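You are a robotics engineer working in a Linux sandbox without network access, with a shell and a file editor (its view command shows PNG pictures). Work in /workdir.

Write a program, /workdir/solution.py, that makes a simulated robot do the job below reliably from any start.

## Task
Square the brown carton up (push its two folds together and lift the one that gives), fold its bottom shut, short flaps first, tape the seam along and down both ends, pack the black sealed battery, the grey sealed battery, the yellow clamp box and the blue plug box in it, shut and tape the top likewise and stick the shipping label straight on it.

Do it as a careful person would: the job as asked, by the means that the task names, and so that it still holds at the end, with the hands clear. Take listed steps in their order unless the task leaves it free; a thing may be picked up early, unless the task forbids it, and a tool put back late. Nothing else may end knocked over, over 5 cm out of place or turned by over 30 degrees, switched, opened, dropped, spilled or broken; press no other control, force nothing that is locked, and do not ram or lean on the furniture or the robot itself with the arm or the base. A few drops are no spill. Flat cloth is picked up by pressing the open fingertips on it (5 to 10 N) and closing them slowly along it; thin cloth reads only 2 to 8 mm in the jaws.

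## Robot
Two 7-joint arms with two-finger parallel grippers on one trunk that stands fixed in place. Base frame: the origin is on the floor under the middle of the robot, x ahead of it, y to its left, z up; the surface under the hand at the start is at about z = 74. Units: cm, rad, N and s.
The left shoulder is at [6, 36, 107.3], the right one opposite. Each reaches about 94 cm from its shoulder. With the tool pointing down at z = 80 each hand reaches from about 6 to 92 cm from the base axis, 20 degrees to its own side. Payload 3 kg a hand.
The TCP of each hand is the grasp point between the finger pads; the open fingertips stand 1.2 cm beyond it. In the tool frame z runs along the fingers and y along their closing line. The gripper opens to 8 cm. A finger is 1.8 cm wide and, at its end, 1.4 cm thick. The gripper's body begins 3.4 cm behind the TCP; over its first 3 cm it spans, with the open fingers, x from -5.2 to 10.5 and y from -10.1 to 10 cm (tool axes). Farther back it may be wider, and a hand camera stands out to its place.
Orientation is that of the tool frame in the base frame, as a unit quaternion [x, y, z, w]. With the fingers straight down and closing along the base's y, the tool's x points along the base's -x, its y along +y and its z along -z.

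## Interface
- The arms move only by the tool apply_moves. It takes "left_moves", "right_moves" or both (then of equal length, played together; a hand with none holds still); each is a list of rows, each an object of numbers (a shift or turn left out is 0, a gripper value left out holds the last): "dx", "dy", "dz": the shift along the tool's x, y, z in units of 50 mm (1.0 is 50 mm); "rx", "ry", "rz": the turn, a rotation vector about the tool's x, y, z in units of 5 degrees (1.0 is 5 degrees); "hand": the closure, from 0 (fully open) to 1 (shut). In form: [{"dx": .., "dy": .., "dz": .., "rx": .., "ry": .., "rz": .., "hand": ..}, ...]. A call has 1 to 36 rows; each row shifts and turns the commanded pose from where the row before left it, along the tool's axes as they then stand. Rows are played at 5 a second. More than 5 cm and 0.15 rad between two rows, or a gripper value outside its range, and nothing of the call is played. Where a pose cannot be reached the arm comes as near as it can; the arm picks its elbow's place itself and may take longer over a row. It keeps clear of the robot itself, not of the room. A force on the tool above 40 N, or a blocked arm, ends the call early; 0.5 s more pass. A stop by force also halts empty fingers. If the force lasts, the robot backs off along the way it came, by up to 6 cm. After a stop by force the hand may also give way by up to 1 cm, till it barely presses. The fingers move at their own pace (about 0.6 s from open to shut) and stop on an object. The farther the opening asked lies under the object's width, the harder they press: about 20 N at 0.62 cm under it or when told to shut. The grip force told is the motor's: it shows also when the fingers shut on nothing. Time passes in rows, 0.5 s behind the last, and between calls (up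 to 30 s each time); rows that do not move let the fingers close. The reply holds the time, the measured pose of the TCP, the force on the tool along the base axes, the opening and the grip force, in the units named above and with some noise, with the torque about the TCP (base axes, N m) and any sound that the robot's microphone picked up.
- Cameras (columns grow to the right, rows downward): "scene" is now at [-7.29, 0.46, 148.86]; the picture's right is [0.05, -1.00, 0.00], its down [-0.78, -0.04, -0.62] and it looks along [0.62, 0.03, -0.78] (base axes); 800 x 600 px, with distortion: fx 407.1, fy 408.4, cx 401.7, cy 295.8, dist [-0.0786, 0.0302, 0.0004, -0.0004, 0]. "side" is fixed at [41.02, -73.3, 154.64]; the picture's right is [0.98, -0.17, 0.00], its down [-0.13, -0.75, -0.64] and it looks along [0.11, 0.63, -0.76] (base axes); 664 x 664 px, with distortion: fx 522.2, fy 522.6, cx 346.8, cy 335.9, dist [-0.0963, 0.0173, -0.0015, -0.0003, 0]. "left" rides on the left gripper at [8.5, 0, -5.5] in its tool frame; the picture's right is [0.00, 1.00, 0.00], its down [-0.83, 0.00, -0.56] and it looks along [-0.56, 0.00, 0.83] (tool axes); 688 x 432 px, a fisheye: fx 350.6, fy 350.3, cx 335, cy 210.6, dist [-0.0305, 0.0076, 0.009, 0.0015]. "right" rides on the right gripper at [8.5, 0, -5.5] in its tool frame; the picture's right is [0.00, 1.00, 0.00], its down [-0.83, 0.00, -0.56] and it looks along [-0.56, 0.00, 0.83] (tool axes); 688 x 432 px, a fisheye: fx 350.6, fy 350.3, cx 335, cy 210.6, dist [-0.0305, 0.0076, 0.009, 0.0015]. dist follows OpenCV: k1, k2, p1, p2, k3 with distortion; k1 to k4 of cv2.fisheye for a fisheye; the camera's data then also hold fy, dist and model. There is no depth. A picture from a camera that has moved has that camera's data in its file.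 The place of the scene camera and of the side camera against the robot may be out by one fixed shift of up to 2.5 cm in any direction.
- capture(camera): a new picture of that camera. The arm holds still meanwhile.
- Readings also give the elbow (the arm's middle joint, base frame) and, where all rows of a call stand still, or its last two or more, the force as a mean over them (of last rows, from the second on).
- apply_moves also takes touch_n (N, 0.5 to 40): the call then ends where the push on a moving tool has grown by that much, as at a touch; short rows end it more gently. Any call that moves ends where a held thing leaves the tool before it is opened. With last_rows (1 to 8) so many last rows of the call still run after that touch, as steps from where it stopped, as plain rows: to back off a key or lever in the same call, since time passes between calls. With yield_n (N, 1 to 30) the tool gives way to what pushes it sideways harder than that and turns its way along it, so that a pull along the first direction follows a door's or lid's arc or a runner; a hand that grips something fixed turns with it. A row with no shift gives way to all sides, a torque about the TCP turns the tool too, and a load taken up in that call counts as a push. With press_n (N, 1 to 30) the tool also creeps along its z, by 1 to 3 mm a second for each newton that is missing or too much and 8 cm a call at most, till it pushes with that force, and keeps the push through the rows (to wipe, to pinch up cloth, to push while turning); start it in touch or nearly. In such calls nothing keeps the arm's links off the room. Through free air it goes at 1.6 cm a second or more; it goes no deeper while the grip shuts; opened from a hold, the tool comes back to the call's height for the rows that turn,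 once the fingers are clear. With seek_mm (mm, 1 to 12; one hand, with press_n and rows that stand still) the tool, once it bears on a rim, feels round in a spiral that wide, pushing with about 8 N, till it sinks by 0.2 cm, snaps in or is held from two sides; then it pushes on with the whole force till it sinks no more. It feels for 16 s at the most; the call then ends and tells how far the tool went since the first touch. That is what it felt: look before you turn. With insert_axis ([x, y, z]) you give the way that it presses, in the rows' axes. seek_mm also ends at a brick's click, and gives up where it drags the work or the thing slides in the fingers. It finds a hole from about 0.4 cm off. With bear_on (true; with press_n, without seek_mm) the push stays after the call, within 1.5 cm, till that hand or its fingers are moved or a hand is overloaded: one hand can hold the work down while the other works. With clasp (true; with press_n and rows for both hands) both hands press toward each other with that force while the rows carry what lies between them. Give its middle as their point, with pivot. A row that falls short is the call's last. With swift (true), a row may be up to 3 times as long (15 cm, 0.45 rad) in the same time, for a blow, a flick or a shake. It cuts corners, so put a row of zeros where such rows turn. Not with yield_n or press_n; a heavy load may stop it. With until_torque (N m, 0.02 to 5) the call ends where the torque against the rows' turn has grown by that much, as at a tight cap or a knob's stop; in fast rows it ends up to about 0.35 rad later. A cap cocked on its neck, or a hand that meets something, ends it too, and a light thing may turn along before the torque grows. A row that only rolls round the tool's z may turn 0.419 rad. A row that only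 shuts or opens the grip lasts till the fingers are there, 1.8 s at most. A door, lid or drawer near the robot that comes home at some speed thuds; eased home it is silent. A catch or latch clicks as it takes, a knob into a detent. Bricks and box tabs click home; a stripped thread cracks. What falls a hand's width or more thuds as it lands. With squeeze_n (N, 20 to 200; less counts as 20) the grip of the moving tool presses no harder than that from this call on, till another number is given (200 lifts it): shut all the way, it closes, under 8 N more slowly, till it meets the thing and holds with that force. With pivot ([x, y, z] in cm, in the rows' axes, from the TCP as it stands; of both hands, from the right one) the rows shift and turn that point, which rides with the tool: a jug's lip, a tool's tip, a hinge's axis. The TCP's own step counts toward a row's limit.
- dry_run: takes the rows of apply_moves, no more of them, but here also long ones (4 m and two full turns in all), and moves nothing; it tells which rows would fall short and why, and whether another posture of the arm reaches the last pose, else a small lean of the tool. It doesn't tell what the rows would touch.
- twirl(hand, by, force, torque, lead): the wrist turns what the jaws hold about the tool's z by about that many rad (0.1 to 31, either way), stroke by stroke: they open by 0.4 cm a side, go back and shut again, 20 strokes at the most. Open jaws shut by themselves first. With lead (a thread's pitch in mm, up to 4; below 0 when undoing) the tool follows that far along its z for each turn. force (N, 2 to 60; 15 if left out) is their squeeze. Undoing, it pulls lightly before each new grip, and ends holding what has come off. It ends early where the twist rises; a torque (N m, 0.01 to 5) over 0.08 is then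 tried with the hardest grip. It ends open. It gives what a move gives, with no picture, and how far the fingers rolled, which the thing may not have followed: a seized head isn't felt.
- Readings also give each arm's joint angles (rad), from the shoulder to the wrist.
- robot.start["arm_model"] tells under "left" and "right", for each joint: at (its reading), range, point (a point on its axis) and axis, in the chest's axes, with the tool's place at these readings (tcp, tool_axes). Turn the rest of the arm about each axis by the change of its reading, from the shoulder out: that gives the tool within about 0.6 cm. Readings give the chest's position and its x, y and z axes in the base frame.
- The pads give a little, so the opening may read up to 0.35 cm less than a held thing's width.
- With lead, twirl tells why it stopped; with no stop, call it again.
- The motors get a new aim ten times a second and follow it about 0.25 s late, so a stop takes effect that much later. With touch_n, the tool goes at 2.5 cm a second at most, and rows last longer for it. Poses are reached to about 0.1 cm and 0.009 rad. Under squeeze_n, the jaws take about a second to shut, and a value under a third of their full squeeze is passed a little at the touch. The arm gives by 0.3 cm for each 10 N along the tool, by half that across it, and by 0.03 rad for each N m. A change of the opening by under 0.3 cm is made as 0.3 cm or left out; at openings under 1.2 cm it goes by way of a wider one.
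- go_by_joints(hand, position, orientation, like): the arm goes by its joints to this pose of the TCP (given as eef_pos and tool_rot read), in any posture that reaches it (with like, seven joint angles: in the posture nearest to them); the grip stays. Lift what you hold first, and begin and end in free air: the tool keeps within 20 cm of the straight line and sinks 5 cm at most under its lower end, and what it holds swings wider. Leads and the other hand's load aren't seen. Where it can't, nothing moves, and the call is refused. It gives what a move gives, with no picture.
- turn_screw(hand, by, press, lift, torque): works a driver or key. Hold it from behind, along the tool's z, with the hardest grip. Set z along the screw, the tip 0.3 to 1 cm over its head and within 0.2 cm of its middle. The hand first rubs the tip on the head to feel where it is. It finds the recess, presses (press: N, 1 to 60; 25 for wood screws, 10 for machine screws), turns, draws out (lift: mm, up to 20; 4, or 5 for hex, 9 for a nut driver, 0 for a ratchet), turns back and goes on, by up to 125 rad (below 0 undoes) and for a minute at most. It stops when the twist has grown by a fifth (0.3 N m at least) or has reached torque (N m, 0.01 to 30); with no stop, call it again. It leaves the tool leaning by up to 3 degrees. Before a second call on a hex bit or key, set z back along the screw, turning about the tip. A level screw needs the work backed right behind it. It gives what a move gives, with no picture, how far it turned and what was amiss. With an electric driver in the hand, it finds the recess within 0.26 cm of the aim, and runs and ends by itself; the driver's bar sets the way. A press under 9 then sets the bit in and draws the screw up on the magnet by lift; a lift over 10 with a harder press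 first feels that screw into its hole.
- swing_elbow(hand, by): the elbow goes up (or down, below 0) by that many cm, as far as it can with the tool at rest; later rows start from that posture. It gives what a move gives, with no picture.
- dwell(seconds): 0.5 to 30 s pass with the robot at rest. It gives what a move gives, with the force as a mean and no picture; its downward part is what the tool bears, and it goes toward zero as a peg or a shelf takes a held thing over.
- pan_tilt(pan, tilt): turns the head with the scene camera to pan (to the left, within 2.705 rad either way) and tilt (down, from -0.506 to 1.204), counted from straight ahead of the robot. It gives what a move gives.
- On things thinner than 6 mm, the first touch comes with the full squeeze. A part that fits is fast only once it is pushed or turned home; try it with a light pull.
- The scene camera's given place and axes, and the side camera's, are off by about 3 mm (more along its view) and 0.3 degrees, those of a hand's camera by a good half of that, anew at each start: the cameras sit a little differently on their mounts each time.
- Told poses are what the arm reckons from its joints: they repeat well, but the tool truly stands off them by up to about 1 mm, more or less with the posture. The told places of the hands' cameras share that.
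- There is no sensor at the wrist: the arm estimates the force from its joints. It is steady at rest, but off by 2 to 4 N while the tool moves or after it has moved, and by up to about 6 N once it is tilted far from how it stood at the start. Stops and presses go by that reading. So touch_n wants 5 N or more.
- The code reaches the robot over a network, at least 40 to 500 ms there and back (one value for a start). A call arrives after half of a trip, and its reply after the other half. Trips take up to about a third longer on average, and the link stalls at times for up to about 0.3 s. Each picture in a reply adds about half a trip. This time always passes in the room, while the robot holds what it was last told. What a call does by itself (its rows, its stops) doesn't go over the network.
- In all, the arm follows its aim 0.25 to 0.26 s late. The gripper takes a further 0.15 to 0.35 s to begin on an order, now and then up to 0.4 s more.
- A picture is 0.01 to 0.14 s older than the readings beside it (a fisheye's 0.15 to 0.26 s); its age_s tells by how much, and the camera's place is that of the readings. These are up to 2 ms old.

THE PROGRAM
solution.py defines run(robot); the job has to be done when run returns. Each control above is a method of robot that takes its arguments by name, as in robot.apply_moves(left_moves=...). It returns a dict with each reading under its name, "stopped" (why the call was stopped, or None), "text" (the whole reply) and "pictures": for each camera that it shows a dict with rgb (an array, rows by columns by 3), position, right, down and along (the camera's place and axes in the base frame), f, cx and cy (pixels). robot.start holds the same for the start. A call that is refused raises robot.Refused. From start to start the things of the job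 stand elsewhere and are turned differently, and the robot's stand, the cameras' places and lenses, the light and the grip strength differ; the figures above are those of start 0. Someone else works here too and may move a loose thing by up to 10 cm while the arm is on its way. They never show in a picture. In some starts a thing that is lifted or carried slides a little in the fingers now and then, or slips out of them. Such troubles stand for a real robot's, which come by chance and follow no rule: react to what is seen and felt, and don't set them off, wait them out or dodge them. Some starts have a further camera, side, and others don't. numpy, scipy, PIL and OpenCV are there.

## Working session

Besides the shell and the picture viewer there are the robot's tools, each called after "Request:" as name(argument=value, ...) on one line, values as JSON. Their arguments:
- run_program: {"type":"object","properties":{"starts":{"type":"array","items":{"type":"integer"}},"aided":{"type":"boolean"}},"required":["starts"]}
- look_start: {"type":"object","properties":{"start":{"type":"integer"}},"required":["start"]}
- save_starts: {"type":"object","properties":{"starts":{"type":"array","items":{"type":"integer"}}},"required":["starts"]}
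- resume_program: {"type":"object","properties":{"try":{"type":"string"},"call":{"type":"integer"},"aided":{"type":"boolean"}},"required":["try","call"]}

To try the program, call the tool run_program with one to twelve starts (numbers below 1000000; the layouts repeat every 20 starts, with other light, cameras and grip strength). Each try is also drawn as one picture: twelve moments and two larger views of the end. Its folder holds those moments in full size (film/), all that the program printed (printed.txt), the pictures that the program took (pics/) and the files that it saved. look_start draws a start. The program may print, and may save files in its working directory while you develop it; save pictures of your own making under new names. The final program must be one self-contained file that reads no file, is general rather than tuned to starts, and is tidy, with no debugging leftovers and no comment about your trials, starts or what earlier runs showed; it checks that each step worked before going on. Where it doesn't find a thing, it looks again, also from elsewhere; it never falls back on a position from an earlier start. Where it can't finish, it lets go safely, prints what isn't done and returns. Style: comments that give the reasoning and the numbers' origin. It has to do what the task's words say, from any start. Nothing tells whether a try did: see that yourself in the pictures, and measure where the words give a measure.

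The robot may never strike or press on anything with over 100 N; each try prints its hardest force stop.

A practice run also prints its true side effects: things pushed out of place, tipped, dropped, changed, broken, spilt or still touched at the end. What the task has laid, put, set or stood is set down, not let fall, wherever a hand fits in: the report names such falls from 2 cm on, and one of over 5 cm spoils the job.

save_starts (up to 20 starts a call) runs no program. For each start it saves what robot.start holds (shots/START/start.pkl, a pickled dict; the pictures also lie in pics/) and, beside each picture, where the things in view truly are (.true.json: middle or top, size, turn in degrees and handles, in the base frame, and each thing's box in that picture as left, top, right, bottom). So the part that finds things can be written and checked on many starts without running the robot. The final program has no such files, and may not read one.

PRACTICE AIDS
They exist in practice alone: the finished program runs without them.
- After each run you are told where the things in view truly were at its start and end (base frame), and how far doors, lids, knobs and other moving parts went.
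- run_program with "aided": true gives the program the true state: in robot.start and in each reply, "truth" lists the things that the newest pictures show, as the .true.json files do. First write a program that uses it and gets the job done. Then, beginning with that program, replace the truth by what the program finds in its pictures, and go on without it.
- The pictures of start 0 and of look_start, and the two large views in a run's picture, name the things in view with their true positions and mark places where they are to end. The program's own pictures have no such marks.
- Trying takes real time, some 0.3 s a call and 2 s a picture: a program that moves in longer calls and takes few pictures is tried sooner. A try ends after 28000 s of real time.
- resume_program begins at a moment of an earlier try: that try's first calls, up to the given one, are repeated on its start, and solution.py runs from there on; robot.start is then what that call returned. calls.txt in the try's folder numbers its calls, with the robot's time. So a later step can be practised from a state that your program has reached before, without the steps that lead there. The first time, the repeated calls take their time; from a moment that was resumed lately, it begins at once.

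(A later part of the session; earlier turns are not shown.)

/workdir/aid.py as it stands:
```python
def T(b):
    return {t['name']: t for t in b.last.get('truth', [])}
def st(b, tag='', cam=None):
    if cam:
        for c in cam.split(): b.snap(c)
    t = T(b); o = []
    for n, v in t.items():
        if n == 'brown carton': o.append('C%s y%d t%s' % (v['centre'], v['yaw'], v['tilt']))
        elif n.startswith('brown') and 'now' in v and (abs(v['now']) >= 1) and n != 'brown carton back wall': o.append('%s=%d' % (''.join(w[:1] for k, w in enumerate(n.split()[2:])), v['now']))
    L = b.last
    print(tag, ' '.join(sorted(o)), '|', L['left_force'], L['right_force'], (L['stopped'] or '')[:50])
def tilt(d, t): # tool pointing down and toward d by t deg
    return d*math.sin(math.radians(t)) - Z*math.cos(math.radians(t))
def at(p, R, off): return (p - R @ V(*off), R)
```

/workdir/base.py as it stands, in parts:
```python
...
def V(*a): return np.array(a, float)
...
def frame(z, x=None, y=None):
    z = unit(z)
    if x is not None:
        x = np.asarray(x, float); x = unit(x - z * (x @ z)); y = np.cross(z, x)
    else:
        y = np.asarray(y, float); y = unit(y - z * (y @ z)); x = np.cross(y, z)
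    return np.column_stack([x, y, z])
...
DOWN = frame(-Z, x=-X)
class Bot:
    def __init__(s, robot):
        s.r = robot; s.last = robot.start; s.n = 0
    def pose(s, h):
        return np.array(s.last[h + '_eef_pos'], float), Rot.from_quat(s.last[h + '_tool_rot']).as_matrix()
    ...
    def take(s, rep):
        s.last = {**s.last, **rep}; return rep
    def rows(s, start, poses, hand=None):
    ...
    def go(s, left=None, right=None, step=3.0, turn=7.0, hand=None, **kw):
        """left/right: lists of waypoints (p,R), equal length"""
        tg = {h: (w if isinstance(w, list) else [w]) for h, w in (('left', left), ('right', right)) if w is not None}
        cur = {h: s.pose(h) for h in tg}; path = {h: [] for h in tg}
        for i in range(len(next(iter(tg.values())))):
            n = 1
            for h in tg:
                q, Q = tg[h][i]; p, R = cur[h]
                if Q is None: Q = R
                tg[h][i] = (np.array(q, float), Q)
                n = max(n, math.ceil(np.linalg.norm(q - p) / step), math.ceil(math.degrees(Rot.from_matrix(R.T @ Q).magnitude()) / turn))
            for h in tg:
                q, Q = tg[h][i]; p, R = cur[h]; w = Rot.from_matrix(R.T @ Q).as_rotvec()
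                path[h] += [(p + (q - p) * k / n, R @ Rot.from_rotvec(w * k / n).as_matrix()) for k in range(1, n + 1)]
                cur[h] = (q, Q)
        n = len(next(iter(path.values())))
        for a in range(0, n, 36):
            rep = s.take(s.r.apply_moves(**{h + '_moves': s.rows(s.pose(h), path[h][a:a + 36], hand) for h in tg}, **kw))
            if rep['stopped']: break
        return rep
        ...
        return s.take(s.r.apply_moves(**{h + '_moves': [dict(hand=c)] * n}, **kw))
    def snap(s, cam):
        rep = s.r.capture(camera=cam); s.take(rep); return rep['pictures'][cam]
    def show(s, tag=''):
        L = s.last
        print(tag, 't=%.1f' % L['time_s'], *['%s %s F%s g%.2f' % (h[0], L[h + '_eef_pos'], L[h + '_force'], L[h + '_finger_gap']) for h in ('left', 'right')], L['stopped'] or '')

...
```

View /workdir/v/a.png

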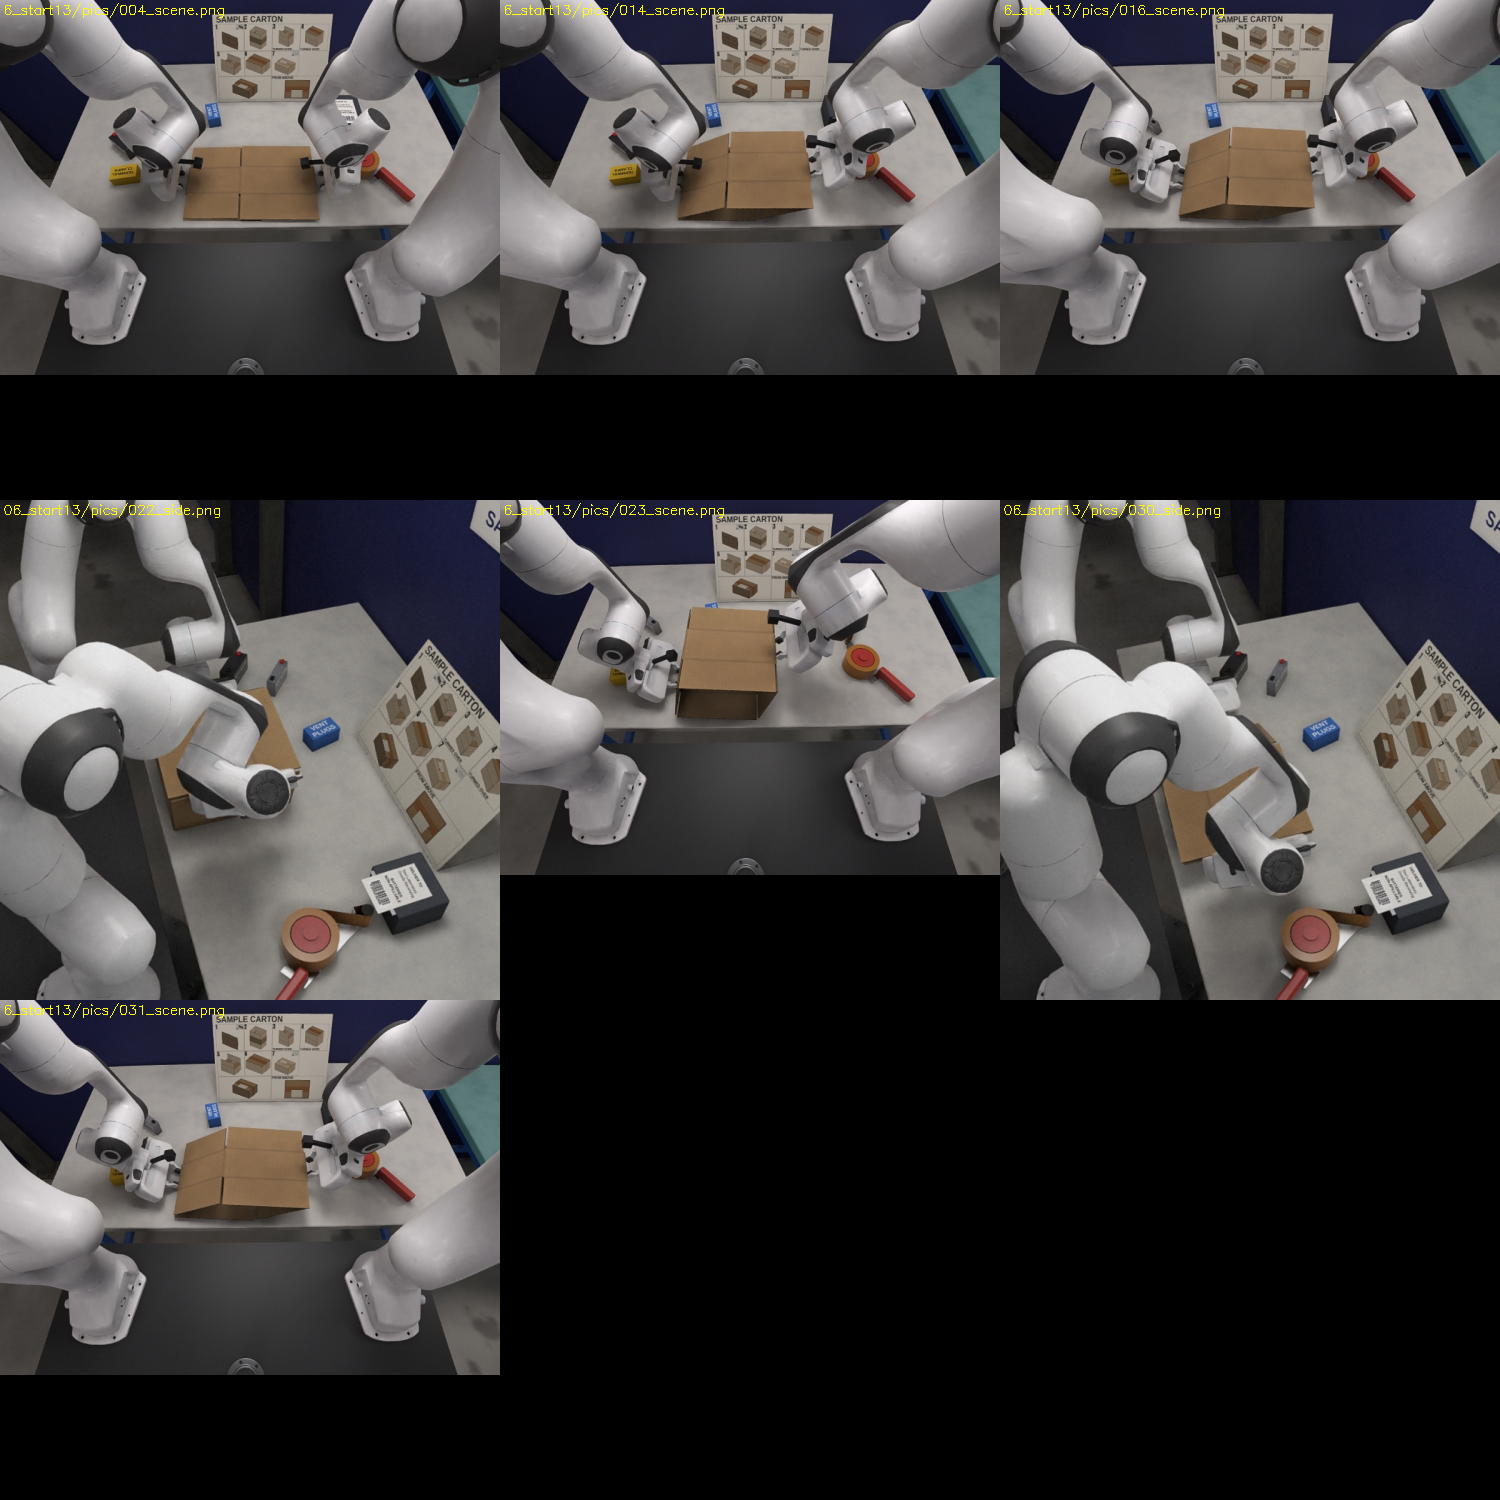

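```bash
cd /workdir; python3 - <<'E'
s=open('base.py').read()
s=s.replace("s.r = robot; s.last = robot.start; s.n = 0","s.r = robot; s.last = robot.start; s.cmd = {h: s.pose(h) for h in ('left', 'right')}")
s=s.replace("cur = {h: s.pose(h) for h in tg}","cur = {h: s.cmd[h] for h in tg}")
s=s.replace("""s.rows(s.pose(h), path[h][a:a + 36], hand) for h in tg}, **kw))
            if rep['stopped']: break""","""s.rows(s.cmd[h], path[h][a:a + 36], hand) for h in tg}, **kw))
            for h in tg: s.cmd[h] = s.pose(h) if rep['stopped'] or 'press_n' in kw or 'yield_n' in kw else path[h][a:a + 36][-1]
            if rep['stopped']: break""")
s=s.replace("    def snap(","""    def still(s, h='right', n=2):
        return s.take(s.r.apply_moves(**{h + '_moves': [dict(dx=0.0)] * n}))
    def snap(""")
open('base.py','w').write(s)
E
cat > e2.py <<'E'
def run(robot):
    b = Bot(robot)
    c = T(b)['brown carton']; yaw = math.radians(c['yaw'])
    u = V(math.cos(yaw), math.sin(yaw), 0); v = np.cross(Z, u); o = V(c['centre'][0], c['centre'][1], 74)
    def P(a, bb, h): return o + a*u + bb*v + h*Z
    def RR(t): return frame(tilt(-u, t), x=-u)
    CL = (0.9, 0, 1.2); CR = (0.9, 0, 1.2)
    RL = frame(tilt(u, 45), x=u)
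    b.go(left=[at(P(-12.8,0,10), RL, CL),at(P(-12.8,0,1.5), RL, CL)], right=[at(P(30.2,0,10), RR(15), CR),at(P(30.2,0,0.6), RR(15), CR)], hand=0.5, step=4, turn=8)
    st(b,'down')
    b.go(right=at(P(27.5,0,0.6), RR(15), CR), step=.3, touch_n=8); st(b,'touch'); b.show()
    p,R=b.pose('right'); c0=p+R@V(*CR); a0=(c0-o)@u; print('a0',a0)
    def arc(phi, t, s, dr=0):
        R = RR(t); r = 17.2+dr
        f = P(a0-17.2 + r*math.cos(math.radians(phi)), 0, 0.3 + r*math.sin(math.radians(phi)))
        return at(f + s*R[:,2], R, CR)
    for phi,t,s,dr in [(8,15,.3,-.1),(16,25,.5,-.1),(24,40,.6,-.1),(30,55,.6,0),(35,60,2,0),(45,60,2,0)]:
        b.go(right=arc(phi,t,s,dr), step=.7, turn=4); st(b,phi)
    st(b,'','scene')
    b.go(right=[arc(a,60,2) for a in (38,30,22)], step=2); st(b,'back 22')
    b.go(right=[arc(a,60,2) for a in (30,38,45,55,65,75)], step=2); st(b,75)
    b.go(right=[arc(a,60,2) for a in (65,55,45,35)], step=2); st(b,'back 35')
    b.go(right=[arc(a,60,2) for a in (45,55,65,75,85)], step=2); st(b,85)
    b.go(right=[arc(a,60,2) for a in (75,65,55,45)], step=2); st(b,'back 45')
    st(b,'','scene')
E
cat base.py camlib.py aid.py e2.py > solution.py
```

```text
(no output)
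```

Request:
run_program(starts=[13,17], aided=true)

```text
start 13: the program ran to its end; ended at 28 s after 15 calls; force stops 0; side effects: none; picture: runs/007_start13/film.png
truly, at the start (base frame, cm): brown carton middle [36.8, 6.6, 74.2], turned -91.0 degrees; black sealed battery middle [50.5, 41.9, 76.9], turned 51.0 degrees; brown carton inside top [32.3, 6.7, 82.8], turned -91.0 degrees; grey sealed battery middle [60.7, 35.0, 76.9], turned 50.0 degrees; yellow clamp box middle [38.6, 38.9, 76.0], turned 98.0 degrees; blue plug box middle [64.2, 11.9, 76.2], turned 13.0 degrees; shipping label middle [60.5, -35.0, 81.5], turned -90.0 degrees; brown carton back top flap middle [45.8, -10.5, 75.2], turned to 0.0 degrees (shut 90.0, open 0.0); carton leaflet middle [82.9, -10.0, 87.3], turned -90.0 degrees; brown carton front top flap middle [46.2, 6.4, 74.2], turned to 0.0 degrees (shut 90.0, open 0.0); brown carton right top flap middle [45.4, -14.1, 74.5], turned to -0.0 degrees (shut 90.0, open 0.0); brown carton left top flap middle [45.8, 10.0, 74.9], turned to 0.0 degrees (shut 90.0, open 0.0); brown carton back wall middle [36.4, -10.4, 75.2], turned to 178.0 degrees (shut 90.0, open 0.0); brown carton right wall middle [36.4, -13.9, 74.5], turned to 2.0 degrees (shut 90.0, open 0.0); brown carton left wall middle [36.8, 10.1, 74.9], turned to 2.0 degrees (shut 90.0, open 0.0); label feeder middle [63.1, -35.0, 77.7], turned -90.0 degrees
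truly, at the end (base frame, cm): brown carton middle [36.8, 8.1, 74.2], turned -91.0 degrees; black sealed battery middle [50.5, 41.9, 76.9], turned 51.0 degrees; brown carton inside top [32.3, 8.2, 82.8], turned -91.0 degrees; grey sealed battery middle [60.7, 35.0, 76.9], turned 50.0 degrees; yellow clamp box middle [38.6, 38.9, 76.0], turned 98.0 degrees; blue plug box middle [64.2, 11.9, 76.2], turned 13.0 degrees; shipping label middle [60.5, -35.0, 81.5], turned -90.0 degrees; brown carton left wall middle [36.9, 11.7, 74.9], turned to 2.0 degrees (shut 90.0, open 0.0); brown carton right wall middle [36.4, -12.4, 74.5], turned to 2.0 degrees (shut 90.0, open 0.0); brown carton back wall middle [36.5, -8.8, 75.2], turned to 178.0 degrees (shut 90.0, open 0.0); brown carton left bottom flap middle [27.9, 11.8, 74.9], turned to 0.0 degrees (shut 90.0, open 0.0); brown carton left top flap middle [45.9, 11.5, 74.9], turned to 0.0 degrees (shut 90.0, open 0.0); brown carton right top flap middle [45.4, -12.5, 74.5], turned to -0.0 degrees (shut 90.0, open 0.0); brown carton right bottom flap middle [27.4, -12.2, 74.5], turned to -0.0 degrees (shut 90.0, open 0.0); brown carton back top flap middle [45.8, -9.0, 75.2], turned to 0.0 degrees (shut 90.0, open 0.0); brown carton back bottom flap middle [27.1, -8.6, 75.2], turned to 0.0 degrees (shut 90.0, open 0.0)
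truly, parts that move: brown carton back top flap turns from 90 (shut) to 0 (open) degrees: 0 at the start, 0 to 0 on the way, 0 at the end; brown carton front top flap turns from 90 (shut) to 0 (open) degrees: 0 at the start, 0 to 0 on the way, 0 at the end; brown carton right top flap turns from 90 (shut) to 0 (open) degrees: -0 at the start, -0 to -0 on the way, -0 at the end; brown carton left top flap turns from 90 (shut) to 0 (open) degrees: 0 at the start, 0 to 0 on the way, 0 at the end; brown carton back wall turns from 90 (shut) to 0 (open) degrees: 178 at the start, 178 to 178 on the way, 178 at the end; brown carton right wall turns from 90 (shut) to 0 (open) degrees: 2 at the start, 2 to 2 on the way, 2 at the end; brown carton left wall turns from 90 (shut) to 0 (open) degrees: 2 at the start, 2 to 2 on the way, 2 at the end; brown carton left bottom flap turns from 90 (shut) to 0 (open) degrees: 0 at the start, 0 to 0 on the way, 0 at the end
down C[36.8, 6.6, 74.2] y-91 t0 lw=2 rw=2 | [0.9, 0.0, 0.5] [0.1, -1.1, 1.3] 
touch C[36.8, 8.1, 74.2] y-91 t0 lw=2 rw=2 | [1.5, 0.4, 1.2] [0.8, -1.6, 0.8] 
 t=6.5 l [37.06, 20.9, 75.64] F[1.5, 0.4, 1.2] g3.99 r [36.27, -22.07, 75.5] F[0.8, -1.6, 0.8] g3.99 
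a0 27.494401611740525
8 C[36.8, 8.2, 74.2] y-91 t0 lw=2 rw=2 | [1.6, 0.4, 1.2] [0.7, -1.6, -1.5] 
16 C[36.8, 8.2, 74.2] y-91 t0 lw=2 rw=2 | [1.4, 0.5, 0.8] [1.9, -3.2, 0.7] 
24 C[36.8, 8.2, 74.2] y-91 t0 lw=2 rw=2 | [1.0, 0.1, 1.5] [2.1, -2.3, -0.4] 
30 C[36.8, 8.2, 74.2] y-91 t0 lw=2 rw=2 | [0.6, -0.2, 1.6] [1.2, -2.7, -0.5] 
35 C[36.8, 8.2, 74.2] y-91 t0 lw=2 rw=2 | [0.6, -0.4, 1.6] [1.7, -4.1, 0.3] 
45 C[36.8, 8.2, 74.2] y-91 t0 lw=2 rw=2 | [0.5, -0.5, 1.6] [0.6, -3.8, -1.2] 
 C[36.8, 8.2, 74.2] y-91 t0 lw=2 rw=2 | [0.5, -0.5, 1.6] [0.6, -3.8, -1.2] 
back 22 C[36.8, 8.1, 74.2] y-91 t0 lw=2 rw=2 | [0.7, -0.2, 0.8] [2.4, -1.8, 3.3] 
75 C[36.8, 8.1, 74.2] y-91 t0 lw=2 rw=2 | [0.4, -0.7, 0.2] [2.2, -4.6, 0.5] 
back 35 C[36.8, 8.1, 74.2] y-91 t0 lw=2 rw=2 | [0.7, -0.8, 0.3] [0.9, -1.8, 2.7] 
85 C[36.8, 8.1, 74.2] y-91 t0 lw=2 rw=2 | [0.8, -0.7, 1.4] [-0.1, -4.5, 0.3] 
back 45 C[36.8, 8.1, 74.2] y-91 t0 lw=2 rw=2 | [1.0, -0.8, 1.5] [1.6, -1.5, 1.9] 
 C[36.8, 8.1, 74.2] y-91 t0 lw=2 rw=2 | [1.0, -0.8, 1.5] [1.6, -1.5, 1.9]

start 17: the program ran to its end; ended at 28 s after 15 calls; force stops 2, the hardest at 40 N; side effects: none; picture: runs/007_start17/film.png
truly, at the start (base frame, cm): brown carton middle [58.0, 8.5, 74.2], turned -90.0 degrees; black sealed battery middle [62.9, 36.3, 76.9], turned -64.0 degrees; brown carton inside top [53.5, 8.5, 82.8], turned -90.0 degrees; grey sealed battery middle [57.7, 46.6, 76.9], turned 5.0 degrees; yellow clamp box middle [77.5, 18.4, 76.0], turned 23.0 degrees; blue plug box middle [76.4, 39.7, 76.2], turned -89.0 degrees; shipping label middle [75.5, -30.0, 81.5], turned -90.0 degrees; brown carton back bottom flap middle [48.6, -8.5, 75.2], turned to 0.0 degrees (shut 90.0, open 0.0); brown carton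 right bottom flap middle [49.0, -12.0, 74.5], turned to -0.0 degrees (shut 90.0, open 0.0); brown carton back wall middle [58.0, -8.5, 75.2], turned to 178.0 degrees (shut 90.0, open 0.0); brown carton front bottom flap middle [48.6, 8.5, 74.2], turned to 0.0 degrees (shut 90.0, open 0.0); brown carton left bottom flap middle [49.0, 12.0, 74.9], turned to 0.0 degrees (shut 90.0, open 0.0); brown carton back top flap middle [67.4, -8.5, 75.2], turned to 0.0 degrees (shut 90.0, open 0.0); brown carton left wall middle [58.0, 12.0, 74.9], turned to 2.0 degrees (shut 90.0, open 0.0); brown carton front top flap middle [67.4, 8.5, 74.2], turned to 0.0 degrees (shut 90.0, open 0.0); red tape gun middle [54.5, -35.6, 76.9], turned 35.0 degrees
truly, at the end (base frame, cm): brown carton middle [58.0, 9.5, 74.2], turned -90.0 degrees; black sealed battery middle [62.9, 36.3, 76.9], turned -64.0 degrees; brown carton inside top [53.5, 9.5, 82.8], turned -90.0 degrees; grey sealed battery middle [57.7, 46.6, 76.9], turned 5.0 degrees; yellow clamp box middle [77.5, 18.4, 76.0], turned 23.0 degrees; blue plug box middle [76.4, 39.7, 76.2], turned -89.0 degrees; shipping label middle [75.5, -30.0, 81.5], turned -90.0 degrees; brown carton left wall middle [58.0, 13.0, 74.9], turned to 2.0 degrees (shut 90.0, open 0.0); brown carton back wall middle [58.0, -7.5, 75.2], turned to 178.0 degrees (shut 90.0, open 0.0); brown carton left bottom flap middle [49.0, 13.0, 74.9], turned to 0.0 degrees (shut 90.0, open 0.0); brown carton left top flap middle [67.0, 13.0, 74.9], turned to 0.0 degrees (shut 90.0, open 0.0); brown carton right bottom flap middle [49.0, -11.0, 74.5], turned to -0.0 degrees (shut 90.0, open 0.0); brown carton back bottom flap middle [48.6, -7.5, 75.2], turned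 to 0.0 degrees (shut 90.0, open 0.0); brown carton back top flap middle [67.4, -7.5, 75.2], turned to 0.0 degrees (shut 90.0, open 0.0); brown carton front bottom flap middle [48.6, 9.5, 74.2], turned to 0.0 degrees (shut 90.0, open 0.0); brown carton front top flap middle [67.4, 9.5, 74.2], turned to 0.0 degrees (shut 90.0, open 0.0)
truly, parts that move: brown carton back bottom flap turns from 90 (shut) to 0 (open) degrees: 0 at the start, 0 to 0 on the way, 0 at the end; brown carton right bottom flap turns from 90 (shut) to 0 (open) degrees: -0 at the start, -0 to -0 on the way, -0 at the end; brown carton back wall turns from 90 (shut) to 0 (open) degrees: 178 at the start, 178 to 178 on the way, 178 at the end; brown carton front bottom flap turns from 90 (shut) to 0 (open) degrees: 0 at the start, 0 to 0 on the way, 0 at the end; brown carton left bottom flap turns from 90 (shut) to 0 (open) degrees: 0 at the start, 0 to 0 on the way, 0 at the end; brown carton back top flap turns from 90 (shut) to 0 (open) degrees: 0 at the start, 0 to 0 on the way, 0 at the end; brown carton left wall turns from 90 (shut) to 0 (open) degrees: 2 at the start, 2 to 2 on the way, 2 at the end; brown carton front top flap turns from 90 (shut) to 0 (open) degrees: 0 at the start, 0 to 0 on the way, 0 at the end
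down C[58.0, 8.5, 74.2] y-90 t0 lw=2 | [3.0, 2.2, -0.2] [0.4, -0.3, 0.3] stopped in row 16 (right hand): the force on the t
touch C[58.0, 9.5, 74.2] y-90 t0 lw=2 | [2.7, 2.0, -0.3] [-1.2, 0.3, 3.9] stopped in row 9 (right hand): the force on the to
 t=6.6 l [57.97, 22.74, 76.47] F[2.7, 2.0, -0.3] g4.00 r [58.02, -20.9, 76.01] F[-1.2, 0.3, 3.9] g4.00 stopped in row 9 (right hand): the force on the tool changed by as much as was asked; the commanded pose now lies on the row's line, as far along as the tool got
a0 28.227539665876847
8 C[58.0, 9.5, 74.2] y-90 t0 lw=2 | [2.8, 2.0, -0.3] [-0.7, 0.2, -1.1] 
16 C[58.0, 9.5, 74.2] y-90 t0 lw=2 | [2.7, 1.9, -0.2] [-0.9, 0.1, 1.5] 
24 C[58.0, 9.5, 74.2] y-90 t0 lw=2 | [2.6, 2.1, -0.2] [0.9, 0.8, -0.2] 
30 C[58.0, 9.5, 74.2] y-90 t0 lw=2 | [2.8, 2.3, -0.5] [1.2, 0.8, 0.8] 
35 C[58.0, 9.5, 74.2] y-90 t0 lw=2 | [2.7, 2.3, -0.6] [-0.2, -0.5, 0.7] 
45 C[58.0, 9.5, 74.2] y-90 t0 lw=2 | [2.6, 2.3, -0.5] [1.1, -0.7, 1.5] 
 C[58.0, 9.5, 74.2] y-90 t0 lw=2 | [2.6, 2.3, -0.5] [1.1, -0.7, 1.5] 
back 22 C[58.0, 9.5, 74.2] y-90 t0 lw=2 | [2.6, 2.1, -1.0] [0.7, 1.3, 2.0] stopped in row 6 (right hand): the force on the to
75 C[58.0, 9.5, 74.2] y-90 t0 lw=2 | [2.4, 2.0, -0.9] [0.9, 0.2, 1.8] 
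back 35 C[58.0, 9.5, 74.2] y-90 t0 lw=2 | [2.4, 2.1, -0.8] [1.9, 0.5, 1.8] 
85 C[58.0, 9.5, 74.2] y-90 t0 lw=2 | [2.5, 1.9, -0.8] [0.3, -0.1, 0.6] 
back 45 C[58.0, 9.5, 74.2] y-90 t0 lw=2 | [2.6, 2.0, -0.9] [1.6, 0.4, 1.0] 
 C[58.0, 9.5, 74.2] y-90 t0 lw=2 | [2.6, 2.0, -0.9] [1.6, 0.4, 1.0]
```

```bash
cd /workdir; ls -l --time-style=full-iso runs/00[78]*/{film.png,printed.txt}; cat runs/00[78]*/printed.txt | cut -c1-170
```

```text
-rw-r--r-- 1 agent agent 1025243 1970-01-01 00:00:00.000000000 +0000 runs/007_start13/film.png
-rw-r--r-- 1 agent agent    1295 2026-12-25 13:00:10.485241240 +0000 runs/007_start13/printed.txt
-rw-r--r-- 1 agent agent 1035607 1970-01-01 00:00:00.000000000 +0000 runs/007_start17/film.png
-rw-r--r-- 1 agent agent    1528 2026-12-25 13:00:03.977241532 +0000 runs/007_start17/printed.txt
down C[36.8, 6.6, 74.2] y-91 t0 lw=2 rw=2 | [0.9, 0.0, 0.5] [0.1, -1.1, 1.3] 
touch C[36.8, 8.1, 74.2] y-91 t0 lw=2 rw=2 | [1.5, 0.4, 1.2] [0.8, -1.6, 0.8] 
 t=6.5 l [37.06, 20.9, 75.64] F[1.5, 0.4, 1.2] g3.99 r [36.27, -22.07, 75.5] F[0.8, -1.6, 0.8] g3.99 
a0 27.494401611740525
8 C[36.8, 8.2, 74.2] y-91 t0 lw=2 rw=2 | [1.6, 0.4, 1.2] [0.7, -1.6, -1.5] 
16 C[36.8, 8.2, 74.2] y-91 t0 lw=2 rw=2 | [1.4, 0.5, 0.8] [1.9, -3.2, 0.7] 
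24 C[36.8, 8.2, 74.2] y-91 t0 lw=2 rw=2 | [1.0, 0.1, 1.5] [2.1, -2.3, -0.4] 
30 C[36.8, 8.2, 74.2] y-91 t0 lw=2 rw=2 | [0.6, -0.2, 1.6] [1.2, -2.7, -0.5] 
35 C[36.8, 8.2, 74.2] y-91 t0 lw=2 rw=2 | [0.6, -0.4, 1.6] [1.7, -4.1, 0.3] 
45 C[36.8, 8.2, 74.2] y-91 t0 lw=2 rw=2 | [0.5, -0.5, 1.6] [0.6, -3.8, -1.2] 
 C[36.8, 8.2, 74.2] y-91 t0 lw=2 rw=2 | [0.5, -0.5, 1.6] [0.6, -3.8, -1.2] 
back 22 C[36.8, 8.1, 74.2] y-91 t0 lw=2 rw=2 | [0.7, -0.2, 0.8] [2.4, -1.8, 3.3] 
75 C[36.8, 8.1, 74.2] y-91 t0 lw=2 rw=2 | [0.4, -0.7, 0.2] [2.2, -4.6, 0.5] 
back 35 C[36.8, 8.1, 74.2] y-91 t0 lw=2 rw=2 | [0.7, -0.8, 0.3] [0.9, -1.8, 2.7] 
85 C[36.8, 8.1, 74.2] y-91 t0 lw=2 rw=2 | [0.8, -0.7, 1.4] [-0.1, -4.5, 0.3] 
back 45 C[36.8, 8.1, 74.2] y-91 t0 lw=2 rw=2 | [1.0, -0.8, 1.5] [1.6, -1.5, 1.9] 
 C[36.8, 8.1, 74.2] y-91 t0 lw=2 rw=2 | [1.0, -0.8, 1.5] [1.6, -1.5, 1.9] 
down C[58.0, 8.5, 74.2] y-90 t0 lw=2 | [3.0, 2.2, -0.2] [0.4, -0.3, 0.3] stopped in row 16 (right hand): the force on the t
touch C[58.0, 9.5, 74.2] y-90 t0 lw=2 | [2.7, 2.0, -0.3] [-1.2, 0.3, 3.9] stopped in row 9 (right hand): the force on the to
 t=6.6 l [57.97, 22.74, 76.47] F[2.7, 2.0, -0.3] g4.00 r [58.02, -20.9, 76.01] F[-1.2, 0.3, 3.9] g4.00 stopped in row 9 (right hand): the force on the tool changed by as 
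a0 28.227539665876847
8 C[58.0, 9.5, 74.2] y-90 t0 lw=2 | [2.8, 2.0, -0.3] [-0.7, 0.2, -1.1] 
16 C[58.0, 9.5, 74.2] y-90 t0 lw=2 | [2.7, 1.9, -0.2] [-0.9, 0.1, 1.5] 
24 C[58.0, 9.5, 74.2] y-90 t0 lw=2 | [2.6, 2.1, -0.2] [0.9, 0.8, -0.2] 
30 C[58.0, 9.5, 74.2] y-90 t0 lw=2 | [2.8, 2.3, -0.5] [1.2, 0.8, 0.8] 
35 C[58.0, 9.5, 74.2] y-90 t0 lw=2 | [2.7, 2.3, -0.6] [-0.2, -0.5, 0.7] 
45 C[58.0, 9.5, 74.2] y-90 t0 lw=2 | [2.6, 2.3, -0.5] [1.1, -0.7, 1.5] 
 C[58.0, 9.5, 74.2] y-90 t0 lw=2 | [2.6, 2.3, -0.5] [1.1, -0.7, 1.5] 
back 22 C[58.0, 9.5, 74.2] y-90 t0 lw=2 | [2.6, 2.1, -1.0] [0.7, 1.3, 2.0] stopped in row 6 (right hand): the force on the to
75 C[58.0, 9.5, 74.2] y-90 t0 lw=2 | [2.4, 2.0, -0.9] [0.9, 0.2, 1.8] 
back 35 C[58.0, 9.5, 74.2] y-90 t0 lw=2 | [2.4, 2.1, -0.8] [1.9, 0.5, 1.8] 
85 C[58.0, 9.5, 74.2] y-90 t0 lw=2 | [2.5, 1.9, -0.8] [0.3, -0.1, 0.6] 
back 45 C[58.0, 9.5, 74.2] y-90 t0 lw=2 | [2.6, 2.0, -0.9] [1.6, 0.4, 1.0] 
 C[58.0, 9.5, 74.2] y-90 t0 lw=2 | [2.6, 2.0, -0.9] [1.6, 0.4, 1.0] 
```

```bash
cd /workdir; cat >> aid.py <<'E'
import builtins
_log = open('log.txt', 'w')
def print(*a):
    builtins.print(*a, file=_log, flush=True)
def th(b, name):
    t = T(b).get(name)
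    return t and {k: t[k] for k in ('centre','yaw','tilt','size','handles') if k in t}
E
cat > e3.py <<'E'
def expA(b):
    c = T(b)['brown carton']; yaw = math.radians(c['yaw'])
    u = V(math.cos(yaw), math.sin(yaw), 0); v = np.cross(Z, u); o = V(c['centre'][0], c['centre'][1], 74)
    def P(a, bb, h): return o + a*u + bb*v + h*Z
    def RR(t): return frame(tilt(-u, t), x=-u)
    CL = (0.9, 0, 1.2); CR = (0.9, 0, 1.2)
    RL = frame(tilt(u, 5), x=u)
    b.go(left=[at(P(-12.6,0,10), RL, CL),at(P(-12.6,0,.3), RL, CL)], right=[at(P(30.2,0,10), RR(15), CR),at(P(30.2,0,0.6), RR(15), CR)], hand=0.5, step=4, turn=8)
    st(b,'down')
    b.go(right=at(P(27.5,0,0.6), RR(15), CR), step=.25, touch_n=8); st(b,'touch'); b.show()
    p,R=b.pose('right'); c0=p+R@V(*CR); a0=(c0-o)@u; print('a0',a0)
    def arc(phi, t, s, dr=0):
        R = RR(t); r = 17.2+dr
        f = P(a0-17.2 + r*math.cos(math.radians(phi)), 0, 0.3 + r*math.sin(math.radians(phi)))
        return at(f + s*R[:,2], R, CR)
    for phi,t,s,dr in [(8,15,.3,-.15),(16,25,.5,-.15),(24,40,.6,-.1),(30,55,.6,0),(35,60,2,0)]:
        b.go(right=arc(phi,t,s,dr), step=.7, turn=4); st(b,phi)
    RL = frame(tilt(u, 47), x=u)
    b.go(left=at(P(-12.4,0,1.6), RL, CL), step=.3, turn=5); st(b,'left tilt','scene')
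    b.go(right=[arc(a,60,2) for a in (45,)], step=2); st(b,45)
    b.go(right=[arc(a,60,2) for a in (38,30,22)], step=2); st(b,'back 22')
    b.go(right=[arc(a,60,2) for a in (30,38,45,55,65,75)], step=2); st(b,75)
    b.go(right=[arc(a,60,2) for a in (65,55,45,35)], step=2); st(b,'back 35')
    b.go(right=[arc(a,60,2) for a in (45,55,65,75,85,90)], step=2); st(b,90)
    b.go(right=[arc(a,60,2) for a in (85,75,65,55,45)], step=2); st(b,'back 45')
    st(b,'','scene')

def expB(b):
    g = T(b)['red tape gun']; yaw = math.radians(g['yaw'])
    gx = V(math.cos(yaw), math.sin(yaw), 0); gy = np.cross(Z, gx); G = np.column_stack([gx, gy, Z])
    grip = V(*g['centre']) + G @ V(-5.5, -1.83, 0)
    R = frame(-Z, x=-gx)
    c = T(b)['brown carton']; o = V(*c['centre'])
    b.go(right=[(grip + 10*Z, R), (grip, R)], left=[(V(o[0], o[1]+4, 88), DOWN), (V(o[0], o[1]+4, 77.5), DOWN)], hand=0.4, step=4)
    b.snap('right')
    r = b.grip('right', 1, squeeze_n=200); print(r['right_finger_gap'], r['right_finger_force'], th(b,'red tape gun'))
    b.go(left=(V(o[0], o[1]+4, 75.5), DOWN), step=.3, touch_n=10); b.show()
    r = b.still(); print(r['right_force'], r['right_wrist_torque'], r['right_finger_force'])
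    b.go(right=(grip + 12*Z, R), step=2)
    r = b.still(); print(r['right_force'], r['right_wrist_torque'], r['right_finger_gap'], r['right_finger_force'])
    b.snap('right'); print(th(b,'red tape gun'))
    roller = R.T @ G @ V(19.7, -3.15, 0); GT = R.T @ G
    def gun(p, lean):
        # roller at p; handle leaning toward -X by lean
        ax = -Z*math.cos(math.radians(lean)) + X*math.sin(math.radians(lean))
        Gn = frame(-Y, x=ax); Rn = Gn @ GT.T
        return p - Rn @ roller, Rn
    y = o[1] - 17
    b.go(right=[(V(48,y-10,108), R), gun(V(o[0]+9,y,82), 0)], step=3, turn=7)
    r = b.still(); print(r['right_force'], r['right_wrist_torque'], r['right_finger_gap'], r['right_joint angles'])
    b.snap('right'); b.snap('scene'); print(th(b,'red tape gun'))
    b.go(right=gun(V(o[0]+9,y,75), 0), step=.4, touch_n=7); b.show(); print(b.last['text'][-300:])
    p, Rn = b.pose('right'); q = p + Rn @ roller; print('roller', q, th(b,'red tape gun'))
    b.go(right=gun(q - 10*X - .15*Z, 0), step=1); b.show(); print(b.last['right_wrist_torque'], th(b,'red tape gun'))
    b.snap('right'); b.snap('scene')
    b.go(right=gun(q - 12*X + 5*Z, 0), step=1); b.show(); print(b.last['right_wrist_torque'], th(b,'red tape gun'))
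    b.snap('right'); b.snap('scene'); b.snap('left')
    print(b.last['truth'])

def expC(b):
    l = T(b)['shipping label']; yaw = math.radians(l['yaw'] + 90)
    f = V(math.cos(yaw), math.sin(yaw), 0); s = np.cross(Z, f)
    edge = V(*l['centre']) - 5.7*f
    def RT(t): return frame(tilt(f, t), x=s)
    R = RT(52)
    p = edge + 0.6*f + 1.0*s
    b.go(right=[(p - 6*f + 10*Z, R), (p - 3*f + .5*Z, R)], hand=0.65, step=4); b.show()
    b.go(right=(p, R), step=.5); b.show()
    b.snap('right'); print(th(b,'shipping label'))
    r = b.grip('right', 1, 2); print(r['right_finger_gap'], r['right_finger_force'])
    b.snap('right'); print(th(b,'shipping label'))
    for d in ((-1,2),(-2,5),(-4,9),(-6,14)):
        b.go(right=(p + d[0]*f + d[1]*Z, R), step=.7); b.show(); print(b.last['right_force'])
        b.snap('right'); print(th(b,'shipping label'))
    b.snap('side')

def run(robot):
    b = Bot(robot)
    x = T(b)['brown carton']['centre'][0]
    {36.8: expA, 43.1: expB, 43.2: expC}[x](b)
E
cat base.py camlib.py aid.py e3.py > solution.py
```

```text
(no output)
```

Request:
run_program(starts=[13,1,0], aided=true)

```text
start 13: the program ran to its end; ended at 28 s after 16 calls; force stops 3, the hardest at 52 N; side effects: pk carton right is still touched; pk carton left is still touched; picture: runs/008_start13/film.png
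truly, at the start (base frame, cm): brown carton middle [36.8, 6.6, 74.2], turned -91.0 degrees; black sealed battery middle [50.5, 41.9, 76.9], turned 51.0 degrees; brown carton inside top [32.3, 6.7, 82.8], turned -91.0 degrees; grey sealed battery middle [60.7, 35.0, 76.9], turned 50.0 degrees; yellow clamp box middle [38.6, 38.9, 76.0], turned 98.0 degrees; blue plug box middle [64.2, 11.9, 76.2], turned 13.0 degrees; shipping label middle [60.5, -35.0, 81.5], turned -90.0 degrees; brown carton back top flap middle [45.8, -10.5, 75.2], turned to 0.0 degrees (shut 90.0, open 0.0); carton leaflet middle [82.9, -10.0, 87.3], turned -90.0 degrees; brown carton front top flap middle [46.2, 6.4, 74.2], turned to 0.0 degrees (shut 90.0, open 0.0); brown carton right top flap middle [45.4, -14.1, 74.5], turned to -0.0 degrees (shut 90.0, open 0.0); brown carton left top flap middle [45.8, 10.0, 74.9], turned to 0.0 degrees (shut 90.0, open 0.0); brown carton back wall middle [36.4, -10.4, 75.2], turned to 178.0 degrees (shut 90.0, open 0.0); brown carton right wall middle [36.4, -13.9, 74.5], turned to 2.0 degrees (shut 90.0, open 0.0); brown carton left wall middle [36.8, 10.1, 74.9], turned to 2.0 degrees (shut 90.0, open 0.0); label feeder middle [63.1, -35.0, 77.7], turned -90.0 degrees
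truly, at the end (base frame, cm): brown carton middle [37.4, 12.9, 78.9], turned -91.0 degrees; black sealed battery middle [50.5, 41.9, 76.9], turned 51.0 degrees; brown carton inside top [33.0, 16.5, 86.9], turned -91.0 degrees; grey sealed battery middle [60.7, 35.0, 76.9], turned 50.0 degrees; yellow clamp box middle [38.6, 38.9, 76.0], turned 98.0 degrees; blue plug box middle [64.2, 11.9, 76.2], turned 13.0 degrees; shipping label middle [60.5, -35.0, 81.5], turned -90.0 degrees; brown carton right wall middle [37.0, -5.2, 88.4], turned to 10.2 degrees (shut 90.0, open 0.0); brown carton left wall middle [37.5, 17.0, 79.2], turned to 10.2 degrees (shut 90.0, open 0.0); brown carton back wall middle [37.1, -1.1, 88.7], turned to 169.8 degrees (shut 90.0, open 0.0); brown carton right top flap middle [46.0, -5.4, 88.4], turned to 0.1 degrees (shut 90.0, open 0.0); brown carton right bottom flap middle [28.0, -5.0, 88.5], turned to 0.2 degrees (shut 90.0, open 0.0); brown carton left top flap middle [46.5, 16.8, 79.2], turned to 0.0 degrees (shut 90.0, open 0.0); brown carton left bottom flap middle [28.5, 17.2, 79.2], turned to 0.0 degrees (shut 90.0, open 0.0); brown carton back top flap middle [46.5, -1.3, 88.7], turned to 0.0 degrees (shut 90.0, open 0.0); brown carton back bottom flap middle [27.7, -0.9, 88.7], turned to 0.1 degrees (shut 90.0, open 0.0)
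truly, parts that move: brown carton back top flap turns from 90 (shut) to 0 (open) degrees: 0 at the start, 0 to 0 on the way, 0 at the end; brown carton front top flap turns from 90 (shut) to 0 (open) degrees: 0 at the start, 0 to 0 on the way, 0 at the end; brown carton right top flap turns from 90 (shut) to 0 (open) degrees: -0 at the start, -0 to 0.2 on the way, 0.1 at the end; brown carton left top flap turns from 90 (shut) to 0 (open) degrees: 0 at the start, 0 to 0 on the way, 0 at the end; brown carton back wall turns from 90 (shut) to 0 (open) degrees: 178 at the start, 169 to 178 on the way, 169.8 at the end; brown carton right wall turns from 90 (shut) to 0 (open) degrees: 2 at the start, 2 to 11 on the way, 10.2 at the end; brown carton left wall turns from 90 (shut) to 0 (open) degrees: 2 at the start, 2 to 11 on the way, 10.2 at the end; brown carton left bottom flap turns from 90 (shut) to 0 (open) degrees: 0 at the start, 0 to 0 on the way, 0 at the end

start 1: the program ran to its end; ended at 34 s after 20 calls; force stops 0; side effects: pk gun is still touched; picture: runs/008_start1/film.png
truly, at the start (base frame, cm): brown carton middle [43.1, 8.4, 74.2], turned -83.0 degrees; black sealed battery middle [45.0, 26.8, 76.9], turned -179.0 degrees; brown carton inside top [38.7, 7.8, 82.8], turned -83.0 degrees; grey sealed battery middle [37.6, 39.5, 76.9], turned 81.0 degrees; yellow clamp box middle [63.9, 15.5, 76.0], turned 167.0 degrees; blue plug box middle [64.9, 40.4, 76.2], turned 139.0 degrees; shipping label middle [63.0, -34.0, 81.5], turned -91.0 degrees; brown carton back top flap middle [54.5, -7.4, 75.2], turned to 0.0 degrees (shut 90.0, open 0.0); brown carton back wall middle [45.1, -8.5, 75.2], turned to 178.0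 degrees (shut 90.0, open 0.0); brown carton back bottom flap middle [35.8, -9.6, 75.2], turned to 0.0 degrees (shut 90.0, open 0.0); brown carton front top flap middle [52.4, 9.5, 74.2], turned to 0.0 degrees (shut 90.0, open 0.0); label feeder middle [65.6, -34.0, 77.7], turned -91.0 degrees; brown carton left top flap middle [51.6, 12.9, 74.9], turned to 0.0 degrees (shut 90.0, open 0.0); red tape gun middle [39.4, -34.7, 76.9], turned 34.0 degrees; brown carton left wall middle [42.7, 11.8, 74.9], turned to 2.0 degrees (shut 90.0, open 0.0); carton leaflet middle [83.1, 4.3, 87.3], turned -83.0 degrees
truly, at the end (base frame, cm): brown carton middle [43.2, 8.3, 74.2], turned -83.0 degrees; black sealed battery middle [45.0, 26.8, 76.9], turned -179.0 degrees; brown carton inside top [38.8, 7.8, 82.8], turned -83.0 degrees; grey sealed battery middle [37.6, 39.5, 76.9], turned 81.0 degrees; yellow clamp box middle [63.9, 15.5, 76.0], turned 167.0 degrees; blue plug box middle [64.9, 40.4, 76.2], turned 139.0 degrees; shipping label middle [63.0, -34.0, 81.5], turned -91.0 degrees; brown carton left wall middle [42.8, 11.8, 74.9], turned to 2.0 degrees (shut 90.0, open 0.0); red tape gun middle [45.0, -8.6, 95.6], turned 75.0 degrees; brown carton left top flap middle [51.7, 12.8, 74.9], turned to 0.0 degrees (shut 90.0, open 0.0); brown carton left bottom flap middle [33.9, 10.7, 74.9], turned to 0.0 degrees (shut 90.0, open 0.0); brown carton front top flap middle [52.5, 9.4, 74.2], turned to 0.0 degrees (shut 90.0, open 0.0); brown carton front bottom flap middle [33.9, 7.2, 74.2], turned to 0.0 degrees (shut 90.0, open 0.0); brown carton back wall middle [45.2, -8.6, 75.2], turned to 178.0 degrees (shut 90.0, open 0.0); brown carton back top flap middle [54.5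, -7.5, 75.1], turned to 0.4 degrees (shut 90.0, open 0.0); brown carton back bottom flap middle [35.9, -9.7, 75.2], turned to 0.0 degrees (shut 90.0, open 0.0)
truly, parts that move: brown carton back top flap turns from 90 (shut) to 0 (open) degrees: 0 at the start, 0 to 0.4 on the way, 0.4 at the end; brown carton back wall turns from 90 (shut) to 0 (open) degrees: 178 at the start, 178 to 178 on the way, 178 at the end; brown carton back bottom flap turns from 90 (shut) to 0 (open) degrees: 0 at the start, 0 to 0 on the way, 0 at the end; brown carton front top flap turns from 90 (shut) to 0 (open) degrees: 0 at the start, 0 to 0 on the way, 0 at the end; brown carton left top flap turns from 90 (shut) to 0 (open) degrees: 0 at the start, 0 to 0 on the way, 0 at the end; brown carton left wall turns from 90 (shut) to 0 (open) degrees: 2 at the start, 2 to 2 on the way, 2 at the end; brown carton left bottom flap turns from 90 (shut) to 0 (open) degrees: 0 at the start, 0 to 0 on the way, 0 at the end; brown carton front bottom flap turns from 90 (shut) to 0 (open) degrees: 0 at the start, 0 to 0 on the way, 0 at the end

start 0: the program ran to its end; ended at 19 s after 14 calls; force stops 0; side effects: pk label is still touched; picture: runs/008_start0/film.png
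truly, at the start (base frame, cm): brown carton middle [43.2, -5.8, 74.2], turned -82.0 degrees; black sealed battery middle [40.6, 14.4, 76.9], turned 77.0 degrees; brown carton inside top [38.8, -6.5, 82.8], turned -82.0 degrees; grey sealed battery middle [58.9, 22.3, 76.9], turned -57.0 degrees; yellow clamp box middle [48.5, 32.6, 76.0], turned 30.0 degrees; blue plug box middle [66.3, 3.9, 76.2], turned 57.0 degrees; shipping label middle [72.8, -38.3, 81.5], turned -95.0 degrees; brown carton right top flap middle [55.1, -24.8, 74.5], turned to -0.0 degrees (shut 90.0, open 0.0); brown carton back top flap middle [55.0, -21.3, 75.2], turned to 0.0 degrees (shut 90.0, open 0.0); label feeder middle [75.4, -38.5, 77.7], turned -95.0 degrees; brown carton right wall middle [46.2, -26.2, 74.5], turned to 2.0 degrees (shut 90.0, open 0.0); red tape gun middle [50.1, -49.4, 76.9], turned 31.0 degrees; brown carton back wall middle [45.7, -22.7, 75.2], turned to 178.0 degrees (shut 90.0, open 0.0); brown carton right bottom flap middle [37.3, -27.4, 74.5], turned to -0.0 degrees (shut 90.0, open 0.0); brown carton back bottom flap middle [36.4, -24.0, 75.2], turned to 0.0 degrees (shut 90.0, open 0.0); carton leaflet middle [93.8, -23.7, 87.3], turned -91.0 degrees
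truly, at the end (base frame, cm): brown carton middle [43.2, -5.8, 74.2], turned -82.0 degrees; black sealed battery middle [40.6, 14.4, 76.9], turned 77.0 degrees; brown carton inside top [38.8, -6.5, 82.8], turned -82.0 degrees; grey sealed battery middle [58.9, 22.3, 76.9], turned -57.0 degrees; yellow clamp box middle [48.5, 32.6, 76.0], turned 30.0 degrees; blue plug box middle [66.3, 3.9, 76.2], turned 57.0 degrees; shipping label middle [65.5, -37.6, 91.5], turned -95.0 degrees; label feeder middle [75.4, -38.5, 77.7], turned -95.0 degrees; red tape gun middle [50.1, -49.4, 76.9], turned 31.0 degrees; brown carton right top flap middle [55.1, -24.8, 74.5], turned to -0.0 degrees (shut 90.0, open 0.0); brown carton back top flap middle [55.0, -21.3, 75.2], turned to 0.0 degrees (shut 90.0, open 0.0); brown carton right wall middle [46.2, -26.2, 74.5], turned to 2.0 degrees (shut 90.0, open 0.0); brown carton back wall middle [45.7, -22.7, 75.2], turned to 178.0 degrees (shut 90.0, open 0.0); brown carton right bottom flap middle [37.3, -27.4, 74.5], turned to -0.0 degrees (shut 90.0, open 0.0); brown carton back bottom flap middle [36.4, -24.0, 75.2], turned to 0.0 degrees (shut 90.0, open 0.0); carton leaflet middle [93.8, -23.7, 87.3], turned -91.0 degrees
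truly, parts that move: brown carton right top flap turns from 90 (shut) to 0 (open) degrees: -0 at the start, -0 to -0 on the way, -0 at the end; brown carton back top flap turns from 90 (shut) to 0 (open) degrees: 0 at the start, 0 to 0 on the way, 0 at the end; brown carton right wall turns from 90 (shut) to 0 (open) degrees: 2 at the start, 2 to 2 on the way, 2 at the end; brown carton back wall turns from 90 (shut) to 0 (open) degrees: 178 at the start, 178 to 178 on the way, 178 at the end; brown carton right bottom flap turns from 90 (shut) to 0 (open) degrees: -0 at the start, -0 to -0 on the way, -0 at the end; brown carton back bottom flap turns from 90 (shut) to 0 (open) degrees: 0 at the start, 0 to 0 on the way, 0 at the end
```

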